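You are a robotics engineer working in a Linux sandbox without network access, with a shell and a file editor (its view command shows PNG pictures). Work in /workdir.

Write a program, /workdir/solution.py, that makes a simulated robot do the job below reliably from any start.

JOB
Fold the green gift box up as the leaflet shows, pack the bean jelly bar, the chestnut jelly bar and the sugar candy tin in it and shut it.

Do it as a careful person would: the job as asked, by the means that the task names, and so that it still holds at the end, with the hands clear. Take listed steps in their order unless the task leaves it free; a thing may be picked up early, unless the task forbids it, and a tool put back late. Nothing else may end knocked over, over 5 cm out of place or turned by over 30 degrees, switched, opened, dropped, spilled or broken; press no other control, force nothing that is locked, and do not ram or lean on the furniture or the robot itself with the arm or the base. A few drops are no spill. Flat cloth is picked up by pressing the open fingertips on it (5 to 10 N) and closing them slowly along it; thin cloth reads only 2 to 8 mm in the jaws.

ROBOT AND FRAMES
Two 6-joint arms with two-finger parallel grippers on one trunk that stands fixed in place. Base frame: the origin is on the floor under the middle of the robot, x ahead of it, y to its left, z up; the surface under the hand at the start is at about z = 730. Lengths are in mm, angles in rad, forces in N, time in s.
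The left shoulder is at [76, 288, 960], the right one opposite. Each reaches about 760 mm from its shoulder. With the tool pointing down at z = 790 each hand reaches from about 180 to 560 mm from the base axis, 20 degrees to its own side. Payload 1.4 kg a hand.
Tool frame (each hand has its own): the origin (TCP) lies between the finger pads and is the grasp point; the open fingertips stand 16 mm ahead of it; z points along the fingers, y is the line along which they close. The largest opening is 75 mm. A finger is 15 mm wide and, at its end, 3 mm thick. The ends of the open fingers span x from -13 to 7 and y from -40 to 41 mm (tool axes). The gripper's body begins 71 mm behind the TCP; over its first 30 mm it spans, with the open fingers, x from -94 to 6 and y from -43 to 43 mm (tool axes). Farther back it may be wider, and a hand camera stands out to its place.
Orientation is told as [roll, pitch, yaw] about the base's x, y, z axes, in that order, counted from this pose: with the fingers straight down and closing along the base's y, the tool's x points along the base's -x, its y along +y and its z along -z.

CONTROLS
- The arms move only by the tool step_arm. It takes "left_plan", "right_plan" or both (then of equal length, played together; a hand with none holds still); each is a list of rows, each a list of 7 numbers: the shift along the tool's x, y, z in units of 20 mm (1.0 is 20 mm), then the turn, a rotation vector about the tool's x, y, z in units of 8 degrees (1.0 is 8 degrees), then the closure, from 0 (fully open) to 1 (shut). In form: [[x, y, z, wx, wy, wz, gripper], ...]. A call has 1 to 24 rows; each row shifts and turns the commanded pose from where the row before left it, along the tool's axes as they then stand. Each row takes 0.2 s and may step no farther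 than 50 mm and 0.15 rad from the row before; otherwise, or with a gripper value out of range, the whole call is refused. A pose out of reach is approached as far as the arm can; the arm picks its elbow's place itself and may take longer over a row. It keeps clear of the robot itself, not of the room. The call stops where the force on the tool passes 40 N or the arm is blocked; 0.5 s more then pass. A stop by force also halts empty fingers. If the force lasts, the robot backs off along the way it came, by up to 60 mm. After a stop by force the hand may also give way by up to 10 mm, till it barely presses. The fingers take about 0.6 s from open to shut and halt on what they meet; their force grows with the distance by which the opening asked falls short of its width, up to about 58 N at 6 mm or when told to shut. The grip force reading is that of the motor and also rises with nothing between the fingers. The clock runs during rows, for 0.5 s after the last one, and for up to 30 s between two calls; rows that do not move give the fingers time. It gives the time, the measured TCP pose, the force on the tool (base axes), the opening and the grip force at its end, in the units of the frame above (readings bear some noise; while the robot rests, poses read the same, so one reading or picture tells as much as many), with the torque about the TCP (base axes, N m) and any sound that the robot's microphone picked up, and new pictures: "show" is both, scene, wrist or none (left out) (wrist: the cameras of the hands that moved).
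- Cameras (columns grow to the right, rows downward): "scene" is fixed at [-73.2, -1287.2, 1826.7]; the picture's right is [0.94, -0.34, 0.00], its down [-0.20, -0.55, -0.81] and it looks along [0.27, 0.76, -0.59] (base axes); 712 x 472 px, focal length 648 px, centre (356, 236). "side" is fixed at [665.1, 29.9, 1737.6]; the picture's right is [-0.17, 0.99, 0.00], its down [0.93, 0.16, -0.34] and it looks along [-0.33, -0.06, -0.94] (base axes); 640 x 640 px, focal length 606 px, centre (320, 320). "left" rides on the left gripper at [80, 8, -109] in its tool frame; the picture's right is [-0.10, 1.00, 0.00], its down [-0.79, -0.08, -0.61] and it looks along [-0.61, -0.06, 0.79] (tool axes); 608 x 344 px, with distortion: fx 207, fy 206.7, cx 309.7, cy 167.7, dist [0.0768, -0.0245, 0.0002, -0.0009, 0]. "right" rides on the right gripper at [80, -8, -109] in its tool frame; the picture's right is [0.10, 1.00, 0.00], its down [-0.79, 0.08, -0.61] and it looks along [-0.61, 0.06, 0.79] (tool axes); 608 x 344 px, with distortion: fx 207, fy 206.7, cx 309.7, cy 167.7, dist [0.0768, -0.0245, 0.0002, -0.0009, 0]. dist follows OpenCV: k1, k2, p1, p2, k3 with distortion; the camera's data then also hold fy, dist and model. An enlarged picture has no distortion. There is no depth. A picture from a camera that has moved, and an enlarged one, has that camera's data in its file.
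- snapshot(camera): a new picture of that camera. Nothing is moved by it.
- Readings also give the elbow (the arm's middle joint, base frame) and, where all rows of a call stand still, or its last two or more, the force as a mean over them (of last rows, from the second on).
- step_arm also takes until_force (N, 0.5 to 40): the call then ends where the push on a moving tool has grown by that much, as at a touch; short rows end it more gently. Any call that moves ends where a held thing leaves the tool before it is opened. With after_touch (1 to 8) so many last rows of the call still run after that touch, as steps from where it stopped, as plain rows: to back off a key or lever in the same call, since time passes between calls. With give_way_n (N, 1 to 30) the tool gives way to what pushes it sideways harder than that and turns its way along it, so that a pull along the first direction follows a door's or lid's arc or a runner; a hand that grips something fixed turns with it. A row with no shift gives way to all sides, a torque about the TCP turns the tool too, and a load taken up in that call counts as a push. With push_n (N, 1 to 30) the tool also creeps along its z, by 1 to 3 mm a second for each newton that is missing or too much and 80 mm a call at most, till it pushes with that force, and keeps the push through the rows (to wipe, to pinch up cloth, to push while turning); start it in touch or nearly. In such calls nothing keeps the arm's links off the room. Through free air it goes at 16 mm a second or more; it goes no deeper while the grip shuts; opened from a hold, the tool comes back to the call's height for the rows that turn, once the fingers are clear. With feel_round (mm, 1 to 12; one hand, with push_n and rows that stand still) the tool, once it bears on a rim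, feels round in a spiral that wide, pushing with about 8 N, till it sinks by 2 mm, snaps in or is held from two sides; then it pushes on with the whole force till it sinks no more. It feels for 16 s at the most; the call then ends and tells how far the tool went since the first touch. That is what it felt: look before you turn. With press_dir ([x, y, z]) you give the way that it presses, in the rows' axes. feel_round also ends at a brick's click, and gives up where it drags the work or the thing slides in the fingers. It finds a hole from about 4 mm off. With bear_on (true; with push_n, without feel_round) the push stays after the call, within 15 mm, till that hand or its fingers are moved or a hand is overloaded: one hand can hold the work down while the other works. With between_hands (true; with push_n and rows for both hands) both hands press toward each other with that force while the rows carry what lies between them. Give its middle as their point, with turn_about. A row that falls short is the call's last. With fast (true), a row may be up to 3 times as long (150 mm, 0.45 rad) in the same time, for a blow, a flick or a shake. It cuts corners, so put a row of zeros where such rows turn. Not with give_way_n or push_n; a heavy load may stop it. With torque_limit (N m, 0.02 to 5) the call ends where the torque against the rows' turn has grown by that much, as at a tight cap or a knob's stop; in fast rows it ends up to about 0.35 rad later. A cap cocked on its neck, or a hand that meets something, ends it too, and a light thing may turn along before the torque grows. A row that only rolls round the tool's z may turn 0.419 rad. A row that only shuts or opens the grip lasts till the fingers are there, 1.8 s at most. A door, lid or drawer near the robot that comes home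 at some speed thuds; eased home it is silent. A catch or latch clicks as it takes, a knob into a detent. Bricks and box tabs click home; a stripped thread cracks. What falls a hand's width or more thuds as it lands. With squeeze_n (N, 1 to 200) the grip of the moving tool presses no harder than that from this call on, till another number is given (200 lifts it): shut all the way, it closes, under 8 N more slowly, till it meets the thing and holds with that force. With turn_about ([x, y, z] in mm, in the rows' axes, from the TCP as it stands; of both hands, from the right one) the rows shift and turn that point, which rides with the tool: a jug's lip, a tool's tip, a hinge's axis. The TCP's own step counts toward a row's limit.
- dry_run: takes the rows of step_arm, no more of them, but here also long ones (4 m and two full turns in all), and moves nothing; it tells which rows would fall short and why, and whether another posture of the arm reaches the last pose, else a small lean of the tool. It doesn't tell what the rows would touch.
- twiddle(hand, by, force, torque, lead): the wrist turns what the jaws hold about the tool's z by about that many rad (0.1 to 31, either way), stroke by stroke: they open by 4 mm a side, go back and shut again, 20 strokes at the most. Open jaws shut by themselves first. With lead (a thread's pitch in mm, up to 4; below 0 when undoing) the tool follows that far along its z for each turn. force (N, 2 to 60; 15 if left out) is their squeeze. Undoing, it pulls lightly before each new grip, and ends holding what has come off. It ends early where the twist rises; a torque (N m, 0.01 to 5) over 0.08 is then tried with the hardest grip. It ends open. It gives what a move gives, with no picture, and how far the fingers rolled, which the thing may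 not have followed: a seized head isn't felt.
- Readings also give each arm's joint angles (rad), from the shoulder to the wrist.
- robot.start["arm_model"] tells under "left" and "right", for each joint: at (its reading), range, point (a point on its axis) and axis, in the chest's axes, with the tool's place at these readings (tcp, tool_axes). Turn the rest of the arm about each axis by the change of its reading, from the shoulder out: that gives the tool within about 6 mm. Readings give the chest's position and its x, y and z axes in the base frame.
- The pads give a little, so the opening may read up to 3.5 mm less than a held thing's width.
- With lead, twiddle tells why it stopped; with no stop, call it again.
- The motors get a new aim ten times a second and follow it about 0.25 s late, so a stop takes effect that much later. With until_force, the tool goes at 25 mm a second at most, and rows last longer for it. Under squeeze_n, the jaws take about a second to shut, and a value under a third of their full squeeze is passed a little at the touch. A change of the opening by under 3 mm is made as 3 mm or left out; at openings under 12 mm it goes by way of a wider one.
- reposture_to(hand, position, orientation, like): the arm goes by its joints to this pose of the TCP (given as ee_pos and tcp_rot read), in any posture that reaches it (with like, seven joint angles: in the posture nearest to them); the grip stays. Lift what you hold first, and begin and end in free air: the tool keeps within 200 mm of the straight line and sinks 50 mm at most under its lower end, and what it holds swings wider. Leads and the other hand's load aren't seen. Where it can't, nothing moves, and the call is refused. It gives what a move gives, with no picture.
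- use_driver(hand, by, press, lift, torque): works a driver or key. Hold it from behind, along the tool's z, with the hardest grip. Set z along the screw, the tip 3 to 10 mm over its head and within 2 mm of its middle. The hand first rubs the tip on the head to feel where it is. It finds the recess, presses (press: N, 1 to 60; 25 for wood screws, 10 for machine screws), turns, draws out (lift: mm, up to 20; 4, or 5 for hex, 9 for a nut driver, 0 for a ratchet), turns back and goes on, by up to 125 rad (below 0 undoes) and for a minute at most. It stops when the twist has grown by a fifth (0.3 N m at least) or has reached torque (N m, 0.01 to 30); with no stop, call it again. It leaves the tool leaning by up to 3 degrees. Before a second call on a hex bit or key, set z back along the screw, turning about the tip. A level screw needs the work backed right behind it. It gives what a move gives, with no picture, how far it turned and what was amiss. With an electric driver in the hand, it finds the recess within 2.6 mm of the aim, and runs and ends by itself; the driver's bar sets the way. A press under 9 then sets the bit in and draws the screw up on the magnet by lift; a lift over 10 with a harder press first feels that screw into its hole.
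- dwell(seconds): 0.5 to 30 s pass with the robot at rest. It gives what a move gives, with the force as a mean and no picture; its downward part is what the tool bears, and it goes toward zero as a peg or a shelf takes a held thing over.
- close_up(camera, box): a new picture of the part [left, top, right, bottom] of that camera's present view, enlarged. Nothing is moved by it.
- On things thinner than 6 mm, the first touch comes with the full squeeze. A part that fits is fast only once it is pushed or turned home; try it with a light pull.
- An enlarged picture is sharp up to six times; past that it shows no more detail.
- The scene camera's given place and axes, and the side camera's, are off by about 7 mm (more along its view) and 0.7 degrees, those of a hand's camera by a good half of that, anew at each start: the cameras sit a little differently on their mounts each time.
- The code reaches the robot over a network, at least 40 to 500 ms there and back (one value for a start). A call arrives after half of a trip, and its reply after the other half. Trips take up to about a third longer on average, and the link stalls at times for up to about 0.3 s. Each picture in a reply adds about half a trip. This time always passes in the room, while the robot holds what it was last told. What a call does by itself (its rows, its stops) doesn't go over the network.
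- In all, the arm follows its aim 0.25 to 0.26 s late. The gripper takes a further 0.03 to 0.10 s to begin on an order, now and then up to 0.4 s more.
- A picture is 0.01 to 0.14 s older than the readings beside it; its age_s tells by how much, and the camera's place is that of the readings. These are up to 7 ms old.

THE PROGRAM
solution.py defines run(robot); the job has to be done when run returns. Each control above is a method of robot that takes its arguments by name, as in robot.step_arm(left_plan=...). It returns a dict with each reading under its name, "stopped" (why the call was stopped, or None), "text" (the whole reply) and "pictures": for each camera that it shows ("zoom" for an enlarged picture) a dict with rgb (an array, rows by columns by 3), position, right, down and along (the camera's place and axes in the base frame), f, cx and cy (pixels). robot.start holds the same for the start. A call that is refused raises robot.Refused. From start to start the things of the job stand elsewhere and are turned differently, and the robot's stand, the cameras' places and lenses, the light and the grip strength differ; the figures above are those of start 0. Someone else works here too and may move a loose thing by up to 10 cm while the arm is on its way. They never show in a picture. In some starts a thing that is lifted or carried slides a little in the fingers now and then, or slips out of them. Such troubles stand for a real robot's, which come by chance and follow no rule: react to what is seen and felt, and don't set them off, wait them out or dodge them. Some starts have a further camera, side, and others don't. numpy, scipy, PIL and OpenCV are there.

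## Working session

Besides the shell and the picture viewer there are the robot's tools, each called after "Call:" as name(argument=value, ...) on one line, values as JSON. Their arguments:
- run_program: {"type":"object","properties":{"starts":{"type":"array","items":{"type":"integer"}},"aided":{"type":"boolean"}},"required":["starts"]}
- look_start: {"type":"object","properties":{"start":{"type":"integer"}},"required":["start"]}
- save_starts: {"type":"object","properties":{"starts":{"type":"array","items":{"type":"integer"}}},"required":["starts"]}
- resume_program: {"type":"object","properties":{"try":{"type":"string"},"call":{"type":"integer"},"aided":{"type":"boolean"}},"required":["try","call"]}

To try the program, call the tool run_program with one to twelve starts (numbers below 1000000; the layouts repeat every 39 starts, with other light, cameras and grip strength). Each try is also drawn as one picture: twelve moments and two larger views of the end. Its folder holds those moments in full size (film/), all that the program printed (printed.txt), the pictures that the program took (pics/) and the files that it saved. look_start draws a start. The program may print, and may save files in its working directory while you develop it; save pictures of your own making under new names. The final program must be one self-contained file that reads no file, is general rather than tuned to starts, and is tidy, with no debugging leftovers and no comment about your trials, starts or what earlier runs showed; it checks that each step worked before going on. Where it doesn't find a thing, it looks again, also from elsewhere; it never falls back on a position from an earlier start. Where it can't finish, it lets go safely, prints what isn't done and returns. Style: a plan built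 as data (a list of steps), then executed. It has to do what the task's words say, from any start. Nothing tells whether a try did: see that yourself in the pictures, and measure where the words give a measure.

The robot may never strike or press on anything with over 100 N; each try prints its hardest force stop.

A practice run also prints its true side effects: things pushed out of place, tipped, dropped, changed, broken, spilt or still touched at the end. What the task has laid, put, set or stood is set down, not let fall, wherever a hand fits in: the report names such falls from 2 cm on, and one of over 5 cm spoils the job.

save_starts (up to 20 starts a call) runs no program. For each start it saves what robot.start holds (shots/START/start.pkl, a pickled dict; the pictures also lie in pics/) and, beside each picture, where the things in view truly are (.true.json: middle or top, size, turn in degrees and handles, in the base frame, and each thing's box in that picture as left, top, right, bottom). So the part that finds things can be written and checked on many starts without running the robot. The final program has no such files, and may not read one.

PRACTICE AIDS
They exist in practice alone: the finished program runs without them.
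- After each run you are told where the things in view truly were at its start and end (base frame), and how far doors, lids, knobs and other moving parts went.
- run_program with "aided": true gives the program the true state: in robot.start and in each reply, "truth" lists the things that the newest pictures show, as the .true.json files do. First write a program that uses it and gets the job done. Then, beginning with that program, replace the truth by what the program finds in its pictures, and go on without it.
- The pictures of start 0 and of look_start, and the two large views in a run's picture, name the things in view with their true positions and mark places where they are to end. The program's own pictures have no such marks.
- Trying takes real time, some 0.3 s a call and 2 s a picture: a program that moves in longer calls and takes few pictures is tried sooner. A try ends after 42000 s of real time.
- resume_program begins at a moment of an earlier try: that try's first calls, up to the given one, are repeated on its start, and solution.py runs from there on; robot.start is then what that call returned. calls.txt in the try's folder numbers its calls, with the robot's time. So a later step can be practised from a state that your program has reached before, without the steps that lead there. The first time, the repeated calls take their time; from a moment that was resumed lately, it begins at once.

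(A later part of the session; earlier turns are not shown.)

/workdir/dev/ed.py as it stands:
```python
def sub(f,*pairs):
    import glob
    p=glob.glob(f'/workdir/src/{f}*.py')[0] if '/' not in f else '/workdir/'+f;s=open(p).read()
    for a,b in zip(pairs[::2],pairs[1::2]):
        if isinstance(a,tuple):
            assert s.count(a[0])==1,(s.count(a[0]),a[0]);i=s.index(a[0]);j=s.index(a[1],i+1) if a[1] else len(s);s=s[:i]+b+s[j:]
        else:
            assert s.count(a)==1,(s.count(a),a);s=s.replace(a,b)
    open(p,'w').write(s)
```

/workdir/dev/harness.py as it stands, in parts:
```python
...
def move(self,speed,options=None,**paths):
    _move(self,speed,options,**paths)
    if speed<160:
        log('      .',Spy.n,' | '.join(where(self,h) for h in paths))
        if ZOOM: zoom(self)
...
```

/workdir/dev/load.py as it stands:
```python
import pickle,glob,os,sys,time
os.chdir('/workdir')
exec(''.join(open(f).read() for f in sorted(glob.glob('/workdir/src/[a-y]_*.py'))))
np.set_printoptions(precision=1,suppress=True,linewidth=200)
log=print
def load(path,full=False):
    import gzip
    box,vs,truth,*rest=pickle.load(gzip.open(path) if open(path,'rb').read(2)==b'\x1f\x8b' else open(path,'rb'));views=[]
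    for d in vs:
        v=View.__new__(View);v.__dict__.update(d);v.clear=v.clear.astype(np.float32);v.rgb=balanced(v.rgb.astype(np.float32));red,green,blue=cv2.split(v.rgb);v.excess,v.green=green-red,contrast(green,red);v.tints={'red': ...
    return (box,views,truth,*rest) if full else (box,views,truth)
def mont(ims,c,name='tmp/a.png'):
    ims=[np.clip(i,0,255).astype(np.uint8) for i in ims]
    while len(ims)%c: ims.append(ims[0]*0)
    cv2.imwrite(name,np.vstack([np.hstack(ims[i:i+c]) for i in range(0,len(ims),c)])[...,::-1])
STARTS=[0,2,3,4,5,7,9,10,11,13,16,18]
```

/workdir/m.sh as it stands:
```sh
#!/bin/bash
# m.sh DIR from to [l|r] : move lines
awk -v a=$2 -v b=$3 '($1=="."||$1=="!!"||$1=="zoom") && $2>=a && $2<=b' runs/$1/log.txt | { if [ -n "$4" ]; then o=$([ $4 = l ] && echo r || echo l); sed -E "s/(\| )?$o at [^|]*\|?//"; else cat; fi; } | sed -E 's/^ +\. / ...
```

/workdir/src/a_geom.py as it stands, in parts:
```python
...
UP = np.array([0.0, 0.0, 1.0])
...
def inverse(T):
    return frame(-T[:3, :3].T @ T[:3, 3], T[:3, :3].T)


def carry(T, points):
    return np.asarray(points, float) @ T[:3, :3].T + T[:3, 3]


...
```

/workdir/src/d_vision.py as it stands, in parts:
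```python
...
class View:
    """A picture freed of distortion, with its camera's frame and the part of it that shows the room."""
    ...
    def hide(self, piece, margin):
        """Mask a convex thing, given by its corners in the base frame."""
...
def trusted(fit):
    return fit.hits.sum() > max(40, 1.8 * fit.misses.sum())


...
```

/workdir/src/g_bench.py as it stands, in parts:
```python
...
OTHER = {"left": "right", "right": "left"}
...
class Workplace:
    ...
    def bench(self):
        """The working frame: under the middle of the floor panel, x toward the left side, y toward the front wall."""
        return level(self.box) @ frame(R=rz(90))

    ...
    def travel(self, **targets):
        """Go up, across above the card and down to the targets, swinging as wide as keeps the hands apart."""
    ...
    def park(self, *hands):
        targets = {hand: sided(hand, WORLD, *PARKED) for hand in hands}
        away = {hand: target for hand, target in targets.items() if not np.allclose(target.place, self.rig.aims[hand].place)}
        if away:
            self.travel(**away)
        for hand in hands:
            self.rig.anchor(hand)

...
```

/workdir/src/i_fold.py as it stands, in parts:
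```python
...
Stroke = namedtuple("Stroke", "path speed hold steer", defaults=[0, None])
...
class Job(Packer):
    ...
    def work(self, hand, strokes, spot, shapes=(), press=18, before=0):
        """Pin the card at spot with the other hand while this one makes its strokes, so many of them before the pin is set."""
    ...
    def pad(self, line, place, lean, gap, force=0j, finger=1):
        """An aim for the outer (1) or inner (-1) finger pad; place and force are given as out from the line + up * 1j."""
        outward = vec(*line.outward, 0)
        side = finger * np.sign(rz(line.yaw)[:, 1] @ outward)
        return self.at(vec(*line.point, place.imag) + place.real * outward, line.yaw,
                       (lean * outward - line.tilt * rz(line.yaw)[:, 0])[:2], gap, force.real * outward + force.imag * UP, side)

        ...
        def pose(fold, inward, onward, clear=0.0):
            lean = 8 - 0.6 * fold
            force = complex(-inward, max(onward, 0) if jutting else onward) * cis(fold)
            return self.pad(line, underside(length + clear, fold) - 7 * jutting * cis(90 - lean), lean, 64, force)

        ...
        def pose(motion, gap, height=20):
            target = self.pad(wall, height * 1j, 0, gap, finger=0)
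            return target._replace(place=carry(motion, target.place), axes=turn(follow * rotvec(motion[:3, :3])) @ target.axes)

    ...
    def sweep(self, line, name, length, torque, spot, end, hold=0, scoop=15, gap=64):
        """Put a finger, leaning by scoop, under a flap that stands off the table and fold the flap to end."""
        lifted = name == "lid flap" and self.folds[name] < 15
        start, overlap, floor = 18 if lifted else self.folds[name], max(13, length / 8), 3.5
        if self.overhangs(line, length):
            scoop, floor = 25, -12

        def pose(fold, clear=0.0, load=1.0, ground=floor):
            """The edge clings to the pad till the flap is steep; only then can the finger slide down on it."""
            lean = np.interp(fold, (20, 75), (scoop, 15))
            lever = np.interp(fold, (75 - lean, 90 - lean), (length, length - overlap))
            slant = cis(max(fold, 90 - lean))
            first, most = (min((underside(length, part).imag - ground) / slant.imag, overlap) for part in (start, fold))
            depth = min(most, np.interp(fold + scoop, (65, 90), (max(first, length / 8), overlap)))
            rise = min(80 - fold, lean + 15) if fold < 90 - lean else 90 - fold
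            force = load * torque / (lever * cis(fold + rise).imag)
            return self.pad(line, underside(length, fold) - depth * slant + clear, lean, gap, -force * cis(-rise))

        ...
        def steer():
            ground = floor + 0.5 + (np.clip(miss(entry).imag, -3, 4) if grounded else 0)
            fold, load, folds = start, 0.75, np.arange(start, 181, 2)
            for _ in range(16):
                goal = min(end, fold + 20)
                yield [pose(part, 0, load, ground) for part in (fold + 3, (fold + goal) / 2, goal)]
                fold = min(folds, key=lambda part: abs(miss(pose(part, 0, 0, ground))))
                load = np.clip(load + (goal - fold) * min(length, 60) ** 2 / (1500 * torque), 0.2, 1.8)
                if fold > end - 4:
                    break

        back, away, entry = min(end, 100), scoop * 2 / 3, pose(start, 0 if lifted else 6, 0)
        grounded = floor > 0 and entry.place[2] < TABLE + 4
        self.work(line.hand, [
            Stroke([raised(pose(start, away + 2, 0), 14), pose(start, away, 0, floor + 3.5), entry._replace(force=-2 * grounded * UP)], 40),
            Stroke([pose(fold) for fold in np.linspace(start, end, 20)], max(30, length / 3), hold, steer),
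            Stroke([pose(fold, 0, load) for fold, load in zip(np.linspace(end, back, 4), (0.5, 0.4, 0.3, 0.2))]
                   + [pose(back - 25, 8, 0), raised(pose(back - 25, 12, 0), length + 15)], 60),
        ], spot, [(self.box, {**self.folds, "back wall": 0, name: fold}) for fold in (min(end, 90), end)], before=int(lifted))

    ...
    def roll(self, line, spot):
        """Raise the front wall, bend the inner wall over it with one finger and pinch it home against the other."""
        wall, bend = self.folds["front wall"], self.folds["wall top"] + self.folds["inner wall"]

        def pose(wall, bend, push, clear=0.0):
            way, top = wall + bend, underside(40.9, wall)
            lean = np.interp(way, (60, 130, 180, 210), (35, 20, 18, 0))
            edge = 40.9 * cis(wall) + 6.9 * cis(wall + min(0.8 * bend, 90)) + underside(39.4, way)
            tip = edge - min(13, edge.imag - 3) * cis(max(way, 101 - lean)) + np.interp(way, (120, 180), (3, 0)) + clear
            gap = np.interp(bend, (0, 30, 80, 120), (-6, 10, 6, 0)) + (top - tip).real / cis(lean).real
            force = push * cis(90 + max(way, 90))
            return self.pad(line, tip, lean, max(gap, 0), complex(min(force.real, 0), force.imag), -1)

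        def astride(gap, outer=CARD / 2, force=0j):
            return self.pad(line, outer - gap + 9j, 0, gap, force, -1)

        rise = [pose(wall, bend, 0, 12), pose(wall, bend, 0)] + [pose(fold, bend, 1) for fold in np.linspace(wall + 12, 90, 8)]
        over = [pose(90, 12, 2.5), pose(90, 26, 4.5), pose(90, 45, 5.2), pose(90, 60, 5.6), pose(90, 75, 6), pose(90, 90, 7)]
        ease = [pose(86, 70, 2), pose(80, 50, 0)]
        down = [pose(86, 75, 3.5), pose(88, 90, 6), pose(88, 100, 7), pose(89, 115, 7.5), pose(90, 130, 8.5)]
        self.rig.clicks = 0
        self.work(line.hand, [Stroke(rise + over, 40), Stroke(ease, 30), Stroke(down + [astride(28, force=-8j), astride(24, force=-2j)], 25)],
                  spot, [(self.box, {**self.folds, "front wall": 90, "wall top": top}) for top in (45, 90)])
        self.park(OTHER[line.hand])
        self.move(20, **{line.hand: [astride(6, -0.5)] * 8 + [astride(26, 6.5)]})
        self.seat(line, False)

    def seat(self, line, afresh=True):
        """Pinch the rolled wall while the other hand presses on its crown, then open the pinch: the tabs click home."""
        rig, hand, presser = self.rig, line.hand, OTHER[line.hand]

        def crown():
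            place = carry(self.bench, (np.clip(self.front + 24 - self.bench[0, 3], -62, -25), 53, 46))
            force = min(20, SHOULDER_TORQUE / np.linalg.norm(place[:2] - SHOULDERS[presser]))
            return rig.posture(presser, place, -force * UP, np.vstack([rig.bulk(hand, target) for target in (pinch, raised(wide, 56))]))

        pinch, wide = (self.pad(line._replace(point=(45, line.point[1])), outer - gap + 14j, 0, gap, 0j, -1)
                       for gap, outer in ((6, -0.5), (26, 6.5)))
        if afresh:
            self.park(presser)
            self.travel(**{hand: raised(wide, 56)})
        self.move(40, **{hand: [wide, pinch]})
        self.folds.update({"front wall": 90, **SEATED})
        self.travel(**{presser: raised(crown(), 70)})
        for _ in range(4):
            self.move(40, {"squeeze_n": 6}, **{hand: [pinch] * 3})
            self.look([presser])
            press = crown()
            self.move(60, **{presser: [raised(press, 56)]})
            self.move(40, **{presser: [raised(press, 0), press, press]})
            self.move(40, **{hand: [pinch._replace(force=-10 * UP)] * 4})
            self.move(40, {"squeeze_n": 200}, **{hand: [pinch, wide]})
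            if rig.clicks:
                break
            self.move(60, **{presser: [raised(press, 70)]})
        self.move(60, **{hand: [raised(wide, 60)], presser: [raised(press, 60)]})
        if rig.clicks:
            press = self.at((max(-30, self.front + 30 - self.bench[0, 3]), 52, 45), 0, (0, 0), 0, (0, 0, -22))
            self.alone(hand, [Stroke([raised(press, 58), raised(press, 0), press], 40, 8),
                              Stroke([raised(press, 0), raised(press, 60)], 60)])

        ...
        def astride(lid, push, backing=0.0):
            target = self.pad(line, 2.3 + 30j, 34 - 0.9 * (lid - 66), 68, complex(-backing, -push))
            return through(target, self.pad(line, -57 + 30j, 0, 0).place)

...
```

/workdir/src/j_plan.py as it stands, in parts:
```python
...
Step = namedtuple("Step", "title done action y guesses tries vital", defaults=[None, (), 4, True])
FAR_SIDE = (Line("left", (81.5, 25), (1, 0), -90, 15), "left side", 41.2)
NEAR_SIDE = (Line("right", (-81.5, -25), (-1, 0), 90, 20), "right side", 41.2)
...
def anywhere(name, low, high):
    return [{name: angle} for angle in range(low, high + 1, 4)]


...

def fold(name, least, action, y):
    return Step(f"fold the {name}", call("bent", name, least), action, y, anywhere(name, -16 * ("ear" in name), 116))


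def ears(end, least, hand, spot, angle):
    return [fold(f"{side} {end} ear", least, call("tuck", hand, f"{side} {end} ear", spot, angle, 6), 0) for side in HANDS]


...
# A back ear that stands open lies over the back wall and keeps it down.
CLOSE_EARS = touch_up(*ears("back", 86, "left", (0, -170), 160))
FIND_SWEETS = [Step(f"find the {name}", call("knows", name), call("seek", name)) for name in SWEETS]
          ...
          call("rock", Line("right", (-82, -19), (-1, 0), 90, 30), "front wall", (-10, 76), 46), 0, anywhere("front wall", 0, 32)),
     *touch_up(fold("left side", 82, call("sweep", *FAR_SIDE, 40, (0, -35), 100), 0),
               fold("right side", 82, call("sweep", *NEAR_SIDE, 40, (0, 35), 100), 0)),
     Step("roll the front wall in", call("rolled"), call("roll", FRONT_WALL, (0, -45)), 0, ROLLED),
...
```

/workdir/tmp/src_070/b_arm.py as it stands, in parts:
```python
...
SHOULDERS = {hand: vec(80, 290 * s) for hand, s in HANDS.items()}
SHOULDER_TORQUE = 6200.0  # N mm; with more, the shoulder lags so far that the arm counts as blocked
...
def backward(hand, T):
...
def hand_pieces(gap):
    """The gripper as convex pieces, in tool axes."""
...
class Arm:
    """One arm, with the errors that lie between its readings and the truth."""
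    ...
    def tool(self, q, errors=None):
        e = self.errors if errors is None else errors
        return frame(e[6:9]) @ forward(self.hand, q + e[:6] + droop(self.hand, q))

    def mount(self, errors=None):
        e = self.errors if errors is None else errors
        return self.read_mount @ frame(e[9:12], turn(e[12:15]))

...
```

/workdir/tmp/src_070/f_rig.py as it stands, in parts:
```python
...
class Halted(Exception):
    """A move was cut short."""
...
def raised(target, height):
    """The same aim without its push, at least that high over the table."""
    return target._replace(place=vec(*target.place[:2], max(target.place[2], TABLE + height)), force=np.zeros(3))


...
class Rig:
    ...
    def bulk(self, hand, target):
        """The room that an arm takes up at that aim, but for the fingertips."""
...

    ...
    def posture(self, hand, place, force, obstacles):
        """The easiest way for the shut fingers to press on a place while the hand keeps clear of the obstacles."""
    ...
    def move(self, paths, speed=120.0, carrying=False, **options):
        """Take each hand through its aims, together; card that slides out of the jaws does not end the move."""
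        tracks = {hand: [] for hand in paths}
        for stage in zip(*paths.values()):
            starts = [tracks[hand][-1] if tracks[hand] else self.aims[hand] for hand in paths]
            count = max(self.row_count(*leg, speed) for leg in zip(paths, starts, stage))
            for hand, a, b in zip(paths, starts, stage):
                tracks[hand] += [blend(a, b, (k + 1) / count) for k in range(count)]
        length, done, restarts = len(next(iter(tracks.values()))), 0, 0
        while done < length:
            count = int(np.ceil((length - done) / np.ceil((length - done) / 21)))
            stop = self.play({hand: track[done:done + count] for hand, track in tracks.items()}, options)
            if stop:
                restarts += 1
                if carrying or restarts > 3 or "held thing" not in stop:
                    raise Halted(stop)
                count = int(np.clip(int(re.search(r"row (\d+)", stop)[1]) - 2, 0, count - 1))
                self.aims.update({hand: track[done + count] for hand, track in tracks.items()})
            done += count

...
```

View /workdir/tmp/a.png

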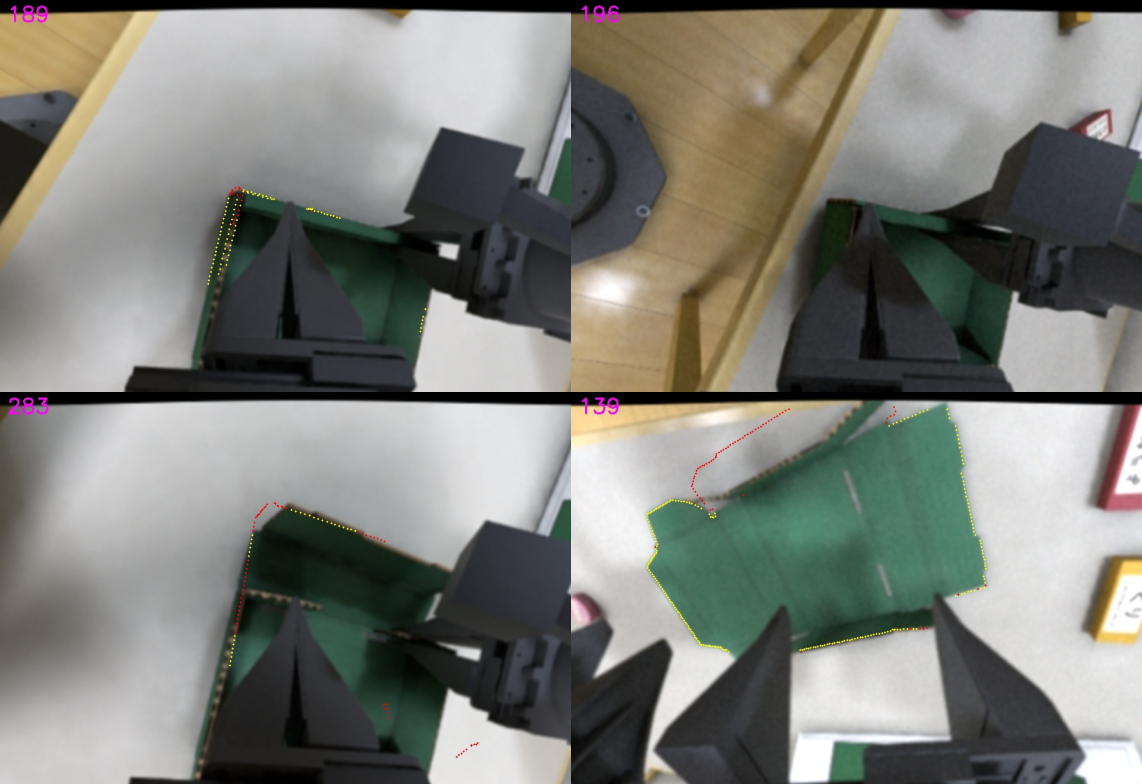

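```bash
cd /workdir && python3 - <<'EOF'
import cv2,numpy as np,glob
fs=['runs/071_start13/look_189.jpg','runs/071_start18/look_196.jpg','runs/071_start9/look_283.jpg','runs/071_start0/look_139.jpg']
ims=[cv2.resize(cv2.imread(f)[:,:816],None,fx=.7,fy=.7,interpolation=cv2.INTER_AREA) for f in fs]
cv2.imwrite('tmp/a.png',np.vstack([np.hstack(ims[:2]),np.hstack(ims[2:])]))
EOF
./m.sh 071_start9 247 283; grep -E '^  look (260|270)' runs/071_start9/log.txt; echo; ./m.sh 071_start3 263 274 l; echo; ./m.sh 071_start0 361 370; echo; for s in "13 184 195" "3 210 220"; do set -- $s; ./m.sh 071_start$1 $2 $3; done;  ./s.py 071_start16 170 200 | cut -c1-300
```

```text
249 r at [48 -4 -1] aim [45 0 3] f[0 0 -15] F[0 0 16] g0
251 l at [-29 -3 41] aim [-26 0 46] f[0 0 -7] F[1 0 6] g40 | r at [49 -4 -1] aim [45 0 3] f[0 0 -15] F[0 0 16] g0
252 l at [-53 -2 67] aim [-49 0 69] f[0 0 0] F[-1 1 0] g29 | r at [48 -4 -1] aim [45 0 3] f[0 0 -15] F[0 0 16] g0
 !! 253 stopped in row 20 (left hand): the force on the tool passed its limit at 40 N (the readings are from after the stop); the commanded pose is now the measured one
254 l at [-49 -2 66] aim [-47 -1 70] f[0 0 0] F[1 0 -1] g34 | r at [47 -2 64] aim [44 1 70] f[0 0 0] F[0 0 -3] g10
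263 l at [-22 -83 18] aim [-20 -82 20] f[0 0 0] F[0 0 0] g2
265 l at [32 -85 20] aim [32 -84 20] f[0 0 0] F[1 2 -1] g2
267 l at [32 -85 59] aim [32 -84 60] f[0 0 0] F[1 1 -1] g30
272 r at [46 -3 -1] aim [45 0 3] f[0 0 -15] F[0 1 18] g0
274 l at [-44 -7 29] aim [-26 0 46] f[0 0 -7] F[0 0 4] g40 | r at [47 -3 -1] aim [45 0 3] f[0 0 -15] F[-1 0 16] g0
275 l at [-49 0 69] aim [-49 0 69] f[0 0 0] F[1 1 -1] g29 | r at [47 -4 -1] aim [45 0 3] f[0 0 -15] F[1 1 14] g0
276 l at [-45 -2 4] aim [-37 0 9] f[0 0 -2] F[-1 -1 1] g26 | r at [47 -4 -1] aim [45 0 3] f[0 0 -15] F[0 1 16] g0
277 r at [44 0 18] aim [45 0 17] f[0 0 0] F[1 0 -1] g0
279 l at [-39 1 12] aim [-40 0 9] f[0 0 0] F[0 -1 1] g24
280 l at [-52 45 16] aim [-53 45 14] f[0 0 0] F[0 0 -1] g5
282 l at [-52 45 15] aim [-53 45 14] f[0 0 0] F[0 1 -1] g5
  look 260 725/142 [374.  58.] -79 d[-16.  -4.]-0 t0 FW50 WT41(52) IW40(28) LS85 LFE86 LBE101 RS86 RFE85 RBE90 RW3
  look 270 723/124 [383.  10.] -76 d[-16.  -3.]0 t0 FW50 WT43(52) IW37(28) LS85 LFE86 LBE102 RS86 RFE84 RBE90 RW4

266 l at [155 -112 -10] aim [156 -111 -10] f[0 0 0] F[0 0 1] g63 
267 l at [156 -104 -1] aim [156 -103 1] f[0 2 2] F[1 -3 -5] g63 
268 l at [155 -106 4] aim [156 -99 9] f[0 2 2] F[0 -2 -3] g63 
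269 l at [155 -104 9] aim [156 -96 12] f[0 2 2] F[1 -4 -3] g64 
270 l at [155 -103 11] aim [156 -94 15] f[0 3 1] F[-1 -6 -2] g64 
271 l at [155 -102 14] aim [156 -92 16] f[0 3 1] F[-2 -5 -2] g64 
272 l at [155 -100 16] aim [156 -89 18] f[0 4 1] F[-1 -8 0] g64 
273 l at [155 -96 21] aim [156 -88 19] f[0 5 1] F[-1 -8 2] g64 
274 l at [159 -60 31] aim [156 -83 21] f[0 7 2] F[-1 -4 0] g63 

363 r at [243 29 3] aim [231 28 3] f[0 0 -2] F[3 -1 2] g39 | l at [155 -23 35] aim [152 -22 38] f[0 0 0] F[0 0 1] g0
364 l at [151 -25 2] aim [152 -22 3] f[0 0 -14] F[-2 -2 19] g0
365 r at [205 33 31] aim [227 28 11] f[-3 0 3] F[1 1 0] g39 | l at [153 -26 3] aim [152 -22 3] f[2 0 -14] F[-4 -2 17] g0
366 r at [178 32 21] aim [200 28 19] f[-4 0 -2] F[1 -1 1] g39 | l at [153 -26 3] aim [152 -22 3] f[2 0 -14] F[-4 -1 17] g0
368 r at [225 29 48] aim [227 28 48] f[0 0 0] F[0 -2 0] g39 | l at [151 -26 2] aim [152 -22 3] f[0 0 -14] F[-1 -2 18] g0
369 l at [154 -22 37] aim [152 -22 38] f[0 0 0] F[0 1 -1] g0

185 l at [-38 1 9] aim [-40 0 9] f[0 0 0] F[0 0 0] g27
186 l at [-51 45 14] aim [-53 45 14] f[0 0 0] F[1 1 2] g9
188 l at [-51 46 14] aim [-53 45 14] f[0 0 0] F[0 0 0] g9
190 r at [-52 -61 58] aim [-53 -62 56] f[0 0 0] F[1 -2 1] g0
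191 r at [-50 -63 46] aim [-53 -62 46] f[0 0 -13] F[1 -1 15] g0
192 l at [-50 45 11] aim [-50 44 14] f[0 0 -10] F[0 0 12] g9
 !! 193 heard: click, click
193 l at [-36 45 15] aim [-37 44 14] f[0 0 0] F[0 0 1] g25
194 l at [-36 44 58] aim [-37 44 60] f[0 0 0] F[1 0 -1] g25 | r at [-54 -61 62] aim [-53 -62 60] f[0 0 0] F[0 0 0] g0
211 l at [-40 -1 9] aim [-40 0 9] f[0 0 0] F[-1 0 0] g27
212 l at [-51 43 13] aim [-53 45 14] f[0 0 0] F[0 0 0] g9
214 l at [-52 43 13] aim [-53 45 14] f[0 0 0] F[0 0 0] g9
216 r at [-53 -61 58] aim [-53 -62 56] f[0 0 0] F[2 -2 1] g0
217 r at [-51 -64 46] aim [-53 -62 46] f[0 0 -13] F[0 0 15] g0
 !! 218 heard: click, click
218 l at [-50 43 12] aim [-50 44 14] f[0 0 -10] F[1 -1 11] g9
219 l at [-35 44 15] aim [-37 45 14] f[0 0 0] F[-1 0 0] g25
220 l at [-36 44 59] aim [-37 45 60] f[0 0 0] F[0 -1 -1] g25 | r at [-54 -61 64] aim [-53 -62 60] f[0 0 0] F[-1 2 0] g0
071_start16 
fold left side @176 |185 755/125 [374 -41] -74 LS83
roll front wall in @185 |198 92/25 [371 -37] -75 FW126(90) WT90(72) IW90(108) LS89 !! 202 heard: click, click |211 600/125 [374 -43] -74 FW90 WT50(90) IW50(89)
```

View /workdir/tmp/a.png

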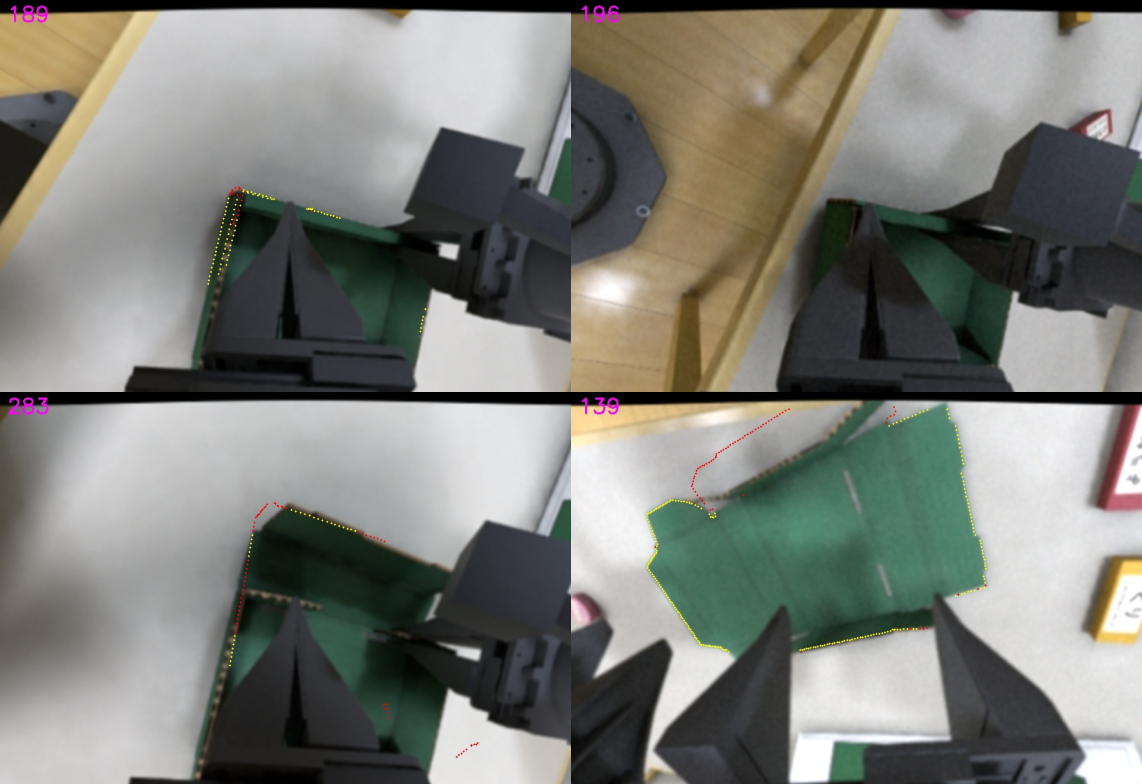

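```bash
cd /workdir && for s in "13 282 290" "16 290 299" "3 311 320" "18 351 358" "18 362 367" "0 373 378"; do set -- $s; echo == $1; ./m.sh 071_start$1 $2 $3 | sed -E 's/ aim \[152 -22 3\] f\[[^]]*\]//; s/ g[0-9]+//g'; done; ./m.sh 071_start3 324 336 r; grep -E '^  look (385|398|410)' runs/071_start0/log.txt
```

```text
== 13
283 r at [236 26 2] aim [231 28 3] f[0 0 -2] F[0 0 1] | l at [152 -24 35] aim [152 -22 38] f[0 0 0] F[-1 -1 1]
284 l at [151 -26 0] F[-1 0 17]
285 r at [230 28 13] aim [227 28 10] f[-3 0 3] F[6 -1 -3] | l at [152 -26 0] F[-2 -1 16]
286 r at [214 27 26] aim [221 28 17] f[-5 0 2] F[5 -1 -1] | l at [152 -25 1] F[-4 -1 15]
287 r at [196 27 25] aim [206 28 21] f[-6 0 -1] F[4 -1 2] | l at [152 -25 1] F[-4 -1 16]
289 r at [228 29 49] aim [227 28 47] f[0 0 0] F[0 0 -1] | l at [150 -26 0] F[0 0 16]
290 l at [152 -23 35] aim [152 -22 38] f[0 0 0] F[1 0 -1]
== 16
291 r at [244 29 1] aim [231 28 3] f[0 0 -2] F[5 -1 4] | l at [154 -22 41] aim [152 -22 38] f[0 0 0] F[0 -1 1]
292 l at [150 -28 0] F[1 -1 14]
293 r at [231 29 10] aim [227 28 11] f[-3 0 3] F[4 0 -4] | l at [152 -27 1] F[-2 -1 13]
294 r at [224 29 20] aim [223 28 15] f[-5 0 3] F[6 -1 -1] | l at [152 -27 1] F[-3 -1 13]
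295 r at [195 29 29] aim [214 28 20] f[-7 0 1] F[2 3 -1] | l at [152 -26 1] F[-2 0 13]
296 r at [186 28 23] aim [199 28 18] f[-4 0 -3] F[2 0 2] | l at [151 -27 0] F[-3 0 13]
298 r at [230 27 47] aim [227 28 48] f[0 0 0] F[0 0 -1] | l at [149 -28 -1] F[1 1 15]
299 l at [155 -20 40] aim [152 -22 38] f[0 0 0] F[0 0 0]
== 3
312 r at [239 26 1] aim [231 28 3] f[0 0 -2] F[4 -1 5] | l at [150 -25 36] aim [152 -22 38] f[0 0 0] F[0 -1 1]
313 l at [146 -24 3] F[1 -1 17]
314 r at [230 24 12] aim [227 28 11] f[-3 0 3] F[6 -1 -2] | l at [149 -25 3] F[-3 -1 16]
315 r at [215 24 24] aim [221 28 17] f[-5 0 2] F[5 -2 -2] | l at [150 -25 4] F[-3 -1 17]
316 r at [198 24 24] aim [207 28 21] f[-6 0 -1] F[5 -3 1] | l at [150 -25 3] F[-4 0 16]
317 r at [192 24 21] aim [199 28 18] f[-4 0 -3] F[3 -1 2] | l at [149 -25 3] F[-3 -1 18]
319 r at [226 28 49] aim [227 28 47] f[0 0 0] F[-1 0 0] | l at [147 -24 3] F[0 -1 18]
320 l at [152 -23 38] aim [152 -22 38] f[0 0 0] F[0 1 0]
== 18
352 r at [243 35 3] aim [231 28 3] f[0 0 -2] F[6 0 6] | l at [152 -25 39] aim [152 -22 38] f[0 0 0] F[0 -1 0]
353 l at [150 -27 2] F[0 -1 16]
354 r at [207 33 30] aim [227 28 10] f[-3 0 3] F[1 -4 1] | l at [152 -27 3] F[-1 0 15]
355 r at [179 35 22] aim [201 28 19] f[-4 0 -2] F[1 -2 0] | l at [153 -27 3] F[-3 0 14]
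357 r at [228 29 47] aim [227 28 47] f[0 0 0] F[-3 3 -1] | l at [150 -26 2] F[0 -1 16]
358 l at [153 -22 39] aim [152 -22 38] f[0 0 0] F[0 0 0]
== 18
363 r at [236 32 3] aim [231 28 3] f[0 0 -2] F[2 -1 4] | l at [152 -24 40] aim [152 -22 38] f[0 0 0] F[1 0 1]
364 l at [150 -27 3] F[0 -1 17]
365 r at [233 33 8] aim [227 28 11] f[-3 0 3] F[6 0 -4] | l at [152 -28 3] F[-3 -2 16]
366 r at [231 34 12] aim [225 28 13] f[-4 0 3] F[7 0 -5] | l at [152 -27 3] F[-3 -1 16]
367 r at [229 34 16] aim [223 28 15] f[-5 0 3] F[9 1 -4] | l at [152 -27 4] F[-5 -1 16]
== 0
374 r at [230 27 3] aim [231 28 4] f[0 0 -2] F[0 0 3] | l at [154 -26 37] aim [152 -22 38] f[0 0 0] F[0 0 2]
375 l at [152 -27 2] F[-1 -1 18]
376 r at [222 27 16] aim [227 28 11] f[-3 0 3] F[4 2 -4] | l at [153 -26 3] F[-3 -2 17]
377 r at [210 26 22] aim [215 28 20] f[-6 0 1] F[7 -2 -2] | l at [154 -26 3] F[-5 -2 17]
378 r at [202 26 22] aim [203 28 20] f[-5 0 -2] F[6 0 2] | l at [154 -26 3] F[-4 -1 18]
326 r at [200 16 6] aim [201 15 4] f[0 0 0] F[1 -1 2] g35 
327 r at [178 16 57] aim [181 15 53] f[-1 0 1] F[1 1 -2] g35 
328 r at [148 16 99] aim [150 15 96] f[-1 0 1] F[2 -1 -1] g35 
329 r at [102 15 126] aim [105 15 124] f[-1 0 0] F[2 -1 -1] g35 
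330 r at [73 15 133] aim [70 15 132] f[-1 0 0] F[2 -1 0] g36 
 !! 332 stopped in row 9 (right hand): the held thing left the tool; the commanded pose is now the measured one
333 r at [138 17 165] aim [138 15 165] f[0 0 0] F[0 1 0] g35 
  look 385 529/230 [422. 117.] -100 d[21.  5.]0 t0 FW91 WT90 IW90(87) BW7 LID4(-0) FLAP71(75) LS90 LFE90 LBE86 LW96 RS90 RFE90 RBE90 RW95
  look 410 520/207 [424.  91.] -106 d[21.  2.]0 t0 FW89 WT90 IW90(87) BW8(11) LID3(-0) FLAP65 LS90 LFE90 LBE89(86) LW96 RS90 RFE90 RBE93 RW94
```

```bash
cd /workdir && python3 - <<'EOF'
exec(open('dev/ed.py').read())
sub('d','return fit.hits.sum() > max(40, 1.8 * fit.misses.sum())','return fit.hits.sum() > max(150, 1.6 * fit.misses.sum())')
sub('f','''"""Take each hand through its aims, together; card that slides out of the jaws does not end the move."""''',
'''"""Take each hand through its aims, together; neither card that slides out of the jaws nor one jolt ends the move."""''',
'''                restarts += 1
                if carrying or restarts > 3 or "held thing" not in stop:
''','''                restarts += 1 if "held thing" in stop else 3 if "passed its limit" in stop else 9
                if carrying or restarts > 5:
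''')
sub('i',
'''            scoop, floor = 25, -12
''','''            scoop, floor = 25, -12
        elif start < 11 and length < 50:
            end, hold = 52, 0  # with so little hold on the flap, it is only loosened further
''',
"rise = min(80 - fold, lean + 15) if","rise = min(80 - fold, lean + 5) if",
"fold, load, folds = start, 0.75,","fold, load, folds = start, 0.9,",
'''            Stroke([raised(pose(start, away + 2, 0), 14), pose(start, away, 0, floor + 3.5), entry._replace(force=-2 * grounded * UP)], 40),
''','''            Stroke([raised(pose(start, away + 2, 0), 14), raised(pose(start, away, 0), floor + 5), raised(entry, floor + 5),
                    raised(entry, floor + 4), entry._replace(force=-2 * grounded * UP)], 40),
''',
('''        rise = [pose(wall, bend, 0, 12)''','''        self.park(OTHER[line.hand])
        self.move(20,'''),
'''        over = [(90, 12, 2.5), (90, 26, 4.5), (90, 45, 5.2), (90, 60, 5.6), (90, 75, 6), (90, 90, 7)]
        down = [(86, 75, 3.5), (88, 90, 6), (88, 100, 7), (89, 115, 7.5), (90, 130, 8.5)]
        if bend < 45:
            passes = [[(fold, bend, 1) for fold in np.linspace(wall + 12, 90, 8)] + [stage for stage in over if stage[1] > bend],
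                      [(86, 70, 2), (80, 50, 0)]]
        else:
            down = [stage for stage in down if stage[1] >= min(bend + 15, 130)]
            passes = [np.linspace((wall, bend, 0.5), (down[0][0], down[0][1] - 10, 4), 6)]
        paths = [[pose(*stage) for stage in stages] for stages in (*passes, down)]
        paths[0][:0] = pose(wall, bend, 0, 12), pose(wall, bend, 0)
        paths[-1] += astride(28, force=-8j), astride(24, force=-2j)
        self.rig.clicks = 0
        self.work(line.hand, list(map(Stroke, paths, (40, 30, 25))), spot,
                  [(self.box, {**self.folds, "front wall": 90, "wall top": top, "inner wall": 0}) for top in (45, 90)])
''',
('''        def crown():''','''            self.move(40, **{presser: [raised(press, 0), press, press]})'''),
'''        pinch, wide = (self.pad(line._replace(point=(45, line.point[1])), outer - gap + 14j, 0, gap, 0j, -1)
                       for gap, outer in ((6, -0.5), (26, 6.5)))
        place = carry(self.bench, (np.clip(self.front + 24 - self.bench[0, 3], -62, -25), 55, 46))
        force = min(20, SHOULDER_TORQUE / np.linalg.norm(place[:2] - SHOULDERS[presser]))
        press = rig.posture(presser, place, -force * UP, np.vstack([rig.bulk(hand, target) for target in (pinch, raised(wide, 56))]))
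        if afresh:
            self.park(presser)
            self.travel(**{hand: raised(wide, 56)})
        self.move(40, **{hand: [wide, pinch, pinch]})
        if rig.gap(hand) < 7:
            raise Halted("the rolled wall is not in the jaws")
        self.travel(**{presser: raised(press, 58)})
        for _ in range(4):
            self.move(40, {"squeeze_n": 6}, **{hand: [pinch] * 3})
''',
'''OTHER[line.hand]

        pinch, wide''','''OTHER[line.hand]
        pinch, wide''',
"self.move(60, **{presser: [raised(press, 70)]})","self.move(40, **{presser: [raised(press, 52)]})")
sub('j',
'''def fold(name, least, action, y):
    return Step(f"fold the {name}", call("bent", name, least), action, y, anywhere(name, -16 * ("ear" in name), 116))
''','''def fold(name, least, action, y):
    guesses = anywhere(name, -20 * ("ear" in name), 116)
    if "side" in name:
        guesses = [{**guess, name.replace("side", "front ear"): ear, name.replace("side", "back ear"): ear}
                   for guess in guesses for ear in (0, -10, -20, 88)]
    return Step(f"fold the {name}", call("bent", name, least), action, y, guesses)
''','ears("back", 86,','ears("back", 83,','*FAR_SIDE, 40,','*FAR_SIDE, 55,','*NEAR_SIDE, 40,','*NEAR_SIDE, 55,')
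EOF
cat >> dev/load.py <<'EOF'
def shot(d,n):
    import json
    f=glob.glob(f'runs/{d}/pics/{n:03d}_*.png')[0];hand=f[:-4].split('_')[-1];p=json.load(open(f[:-4]+'.json'));p['rgb']=cv2.imread(f)[...,::-1].copy()
    arm=Arm.__new__(Arm);arm.__dict__.update(pickle.load(open(sorted(glob.glob(f'runs/{d}/ck_*'))[-1],'rb'))[1]['arms'][hand])
    v=View(p);v.hand,v.joints=hand,backward(hand,v.camera@inverse(arm.read_mount));v.camera=arm.tool(v.joints)@arm.mount()
    for piece in hand_pieces(75): v.hide(carry(arm.tool(v.joints),piece),3)
    return v
EOF
ls runs/071_start3/pics | sed -n '1,4p;120,126p'; grep -n -E "^(349|359|370) " runs/071_start3/calls.txt; du -sh runs; df -h /workdir | tail -1
```

```text
000_left.json
000_left.png
000_right.json
000_right.png
373_left.png
374_right.json
374_right.png
390_left.json
390_left.png
391_right.json
391_right.png
349:349 920.1 s snapshot
359:359 946.5 s snapshot
370:370 977.8 s snapshot
2.1G	runs
/dev/vda        252G  5.2G   76G   7% /
```

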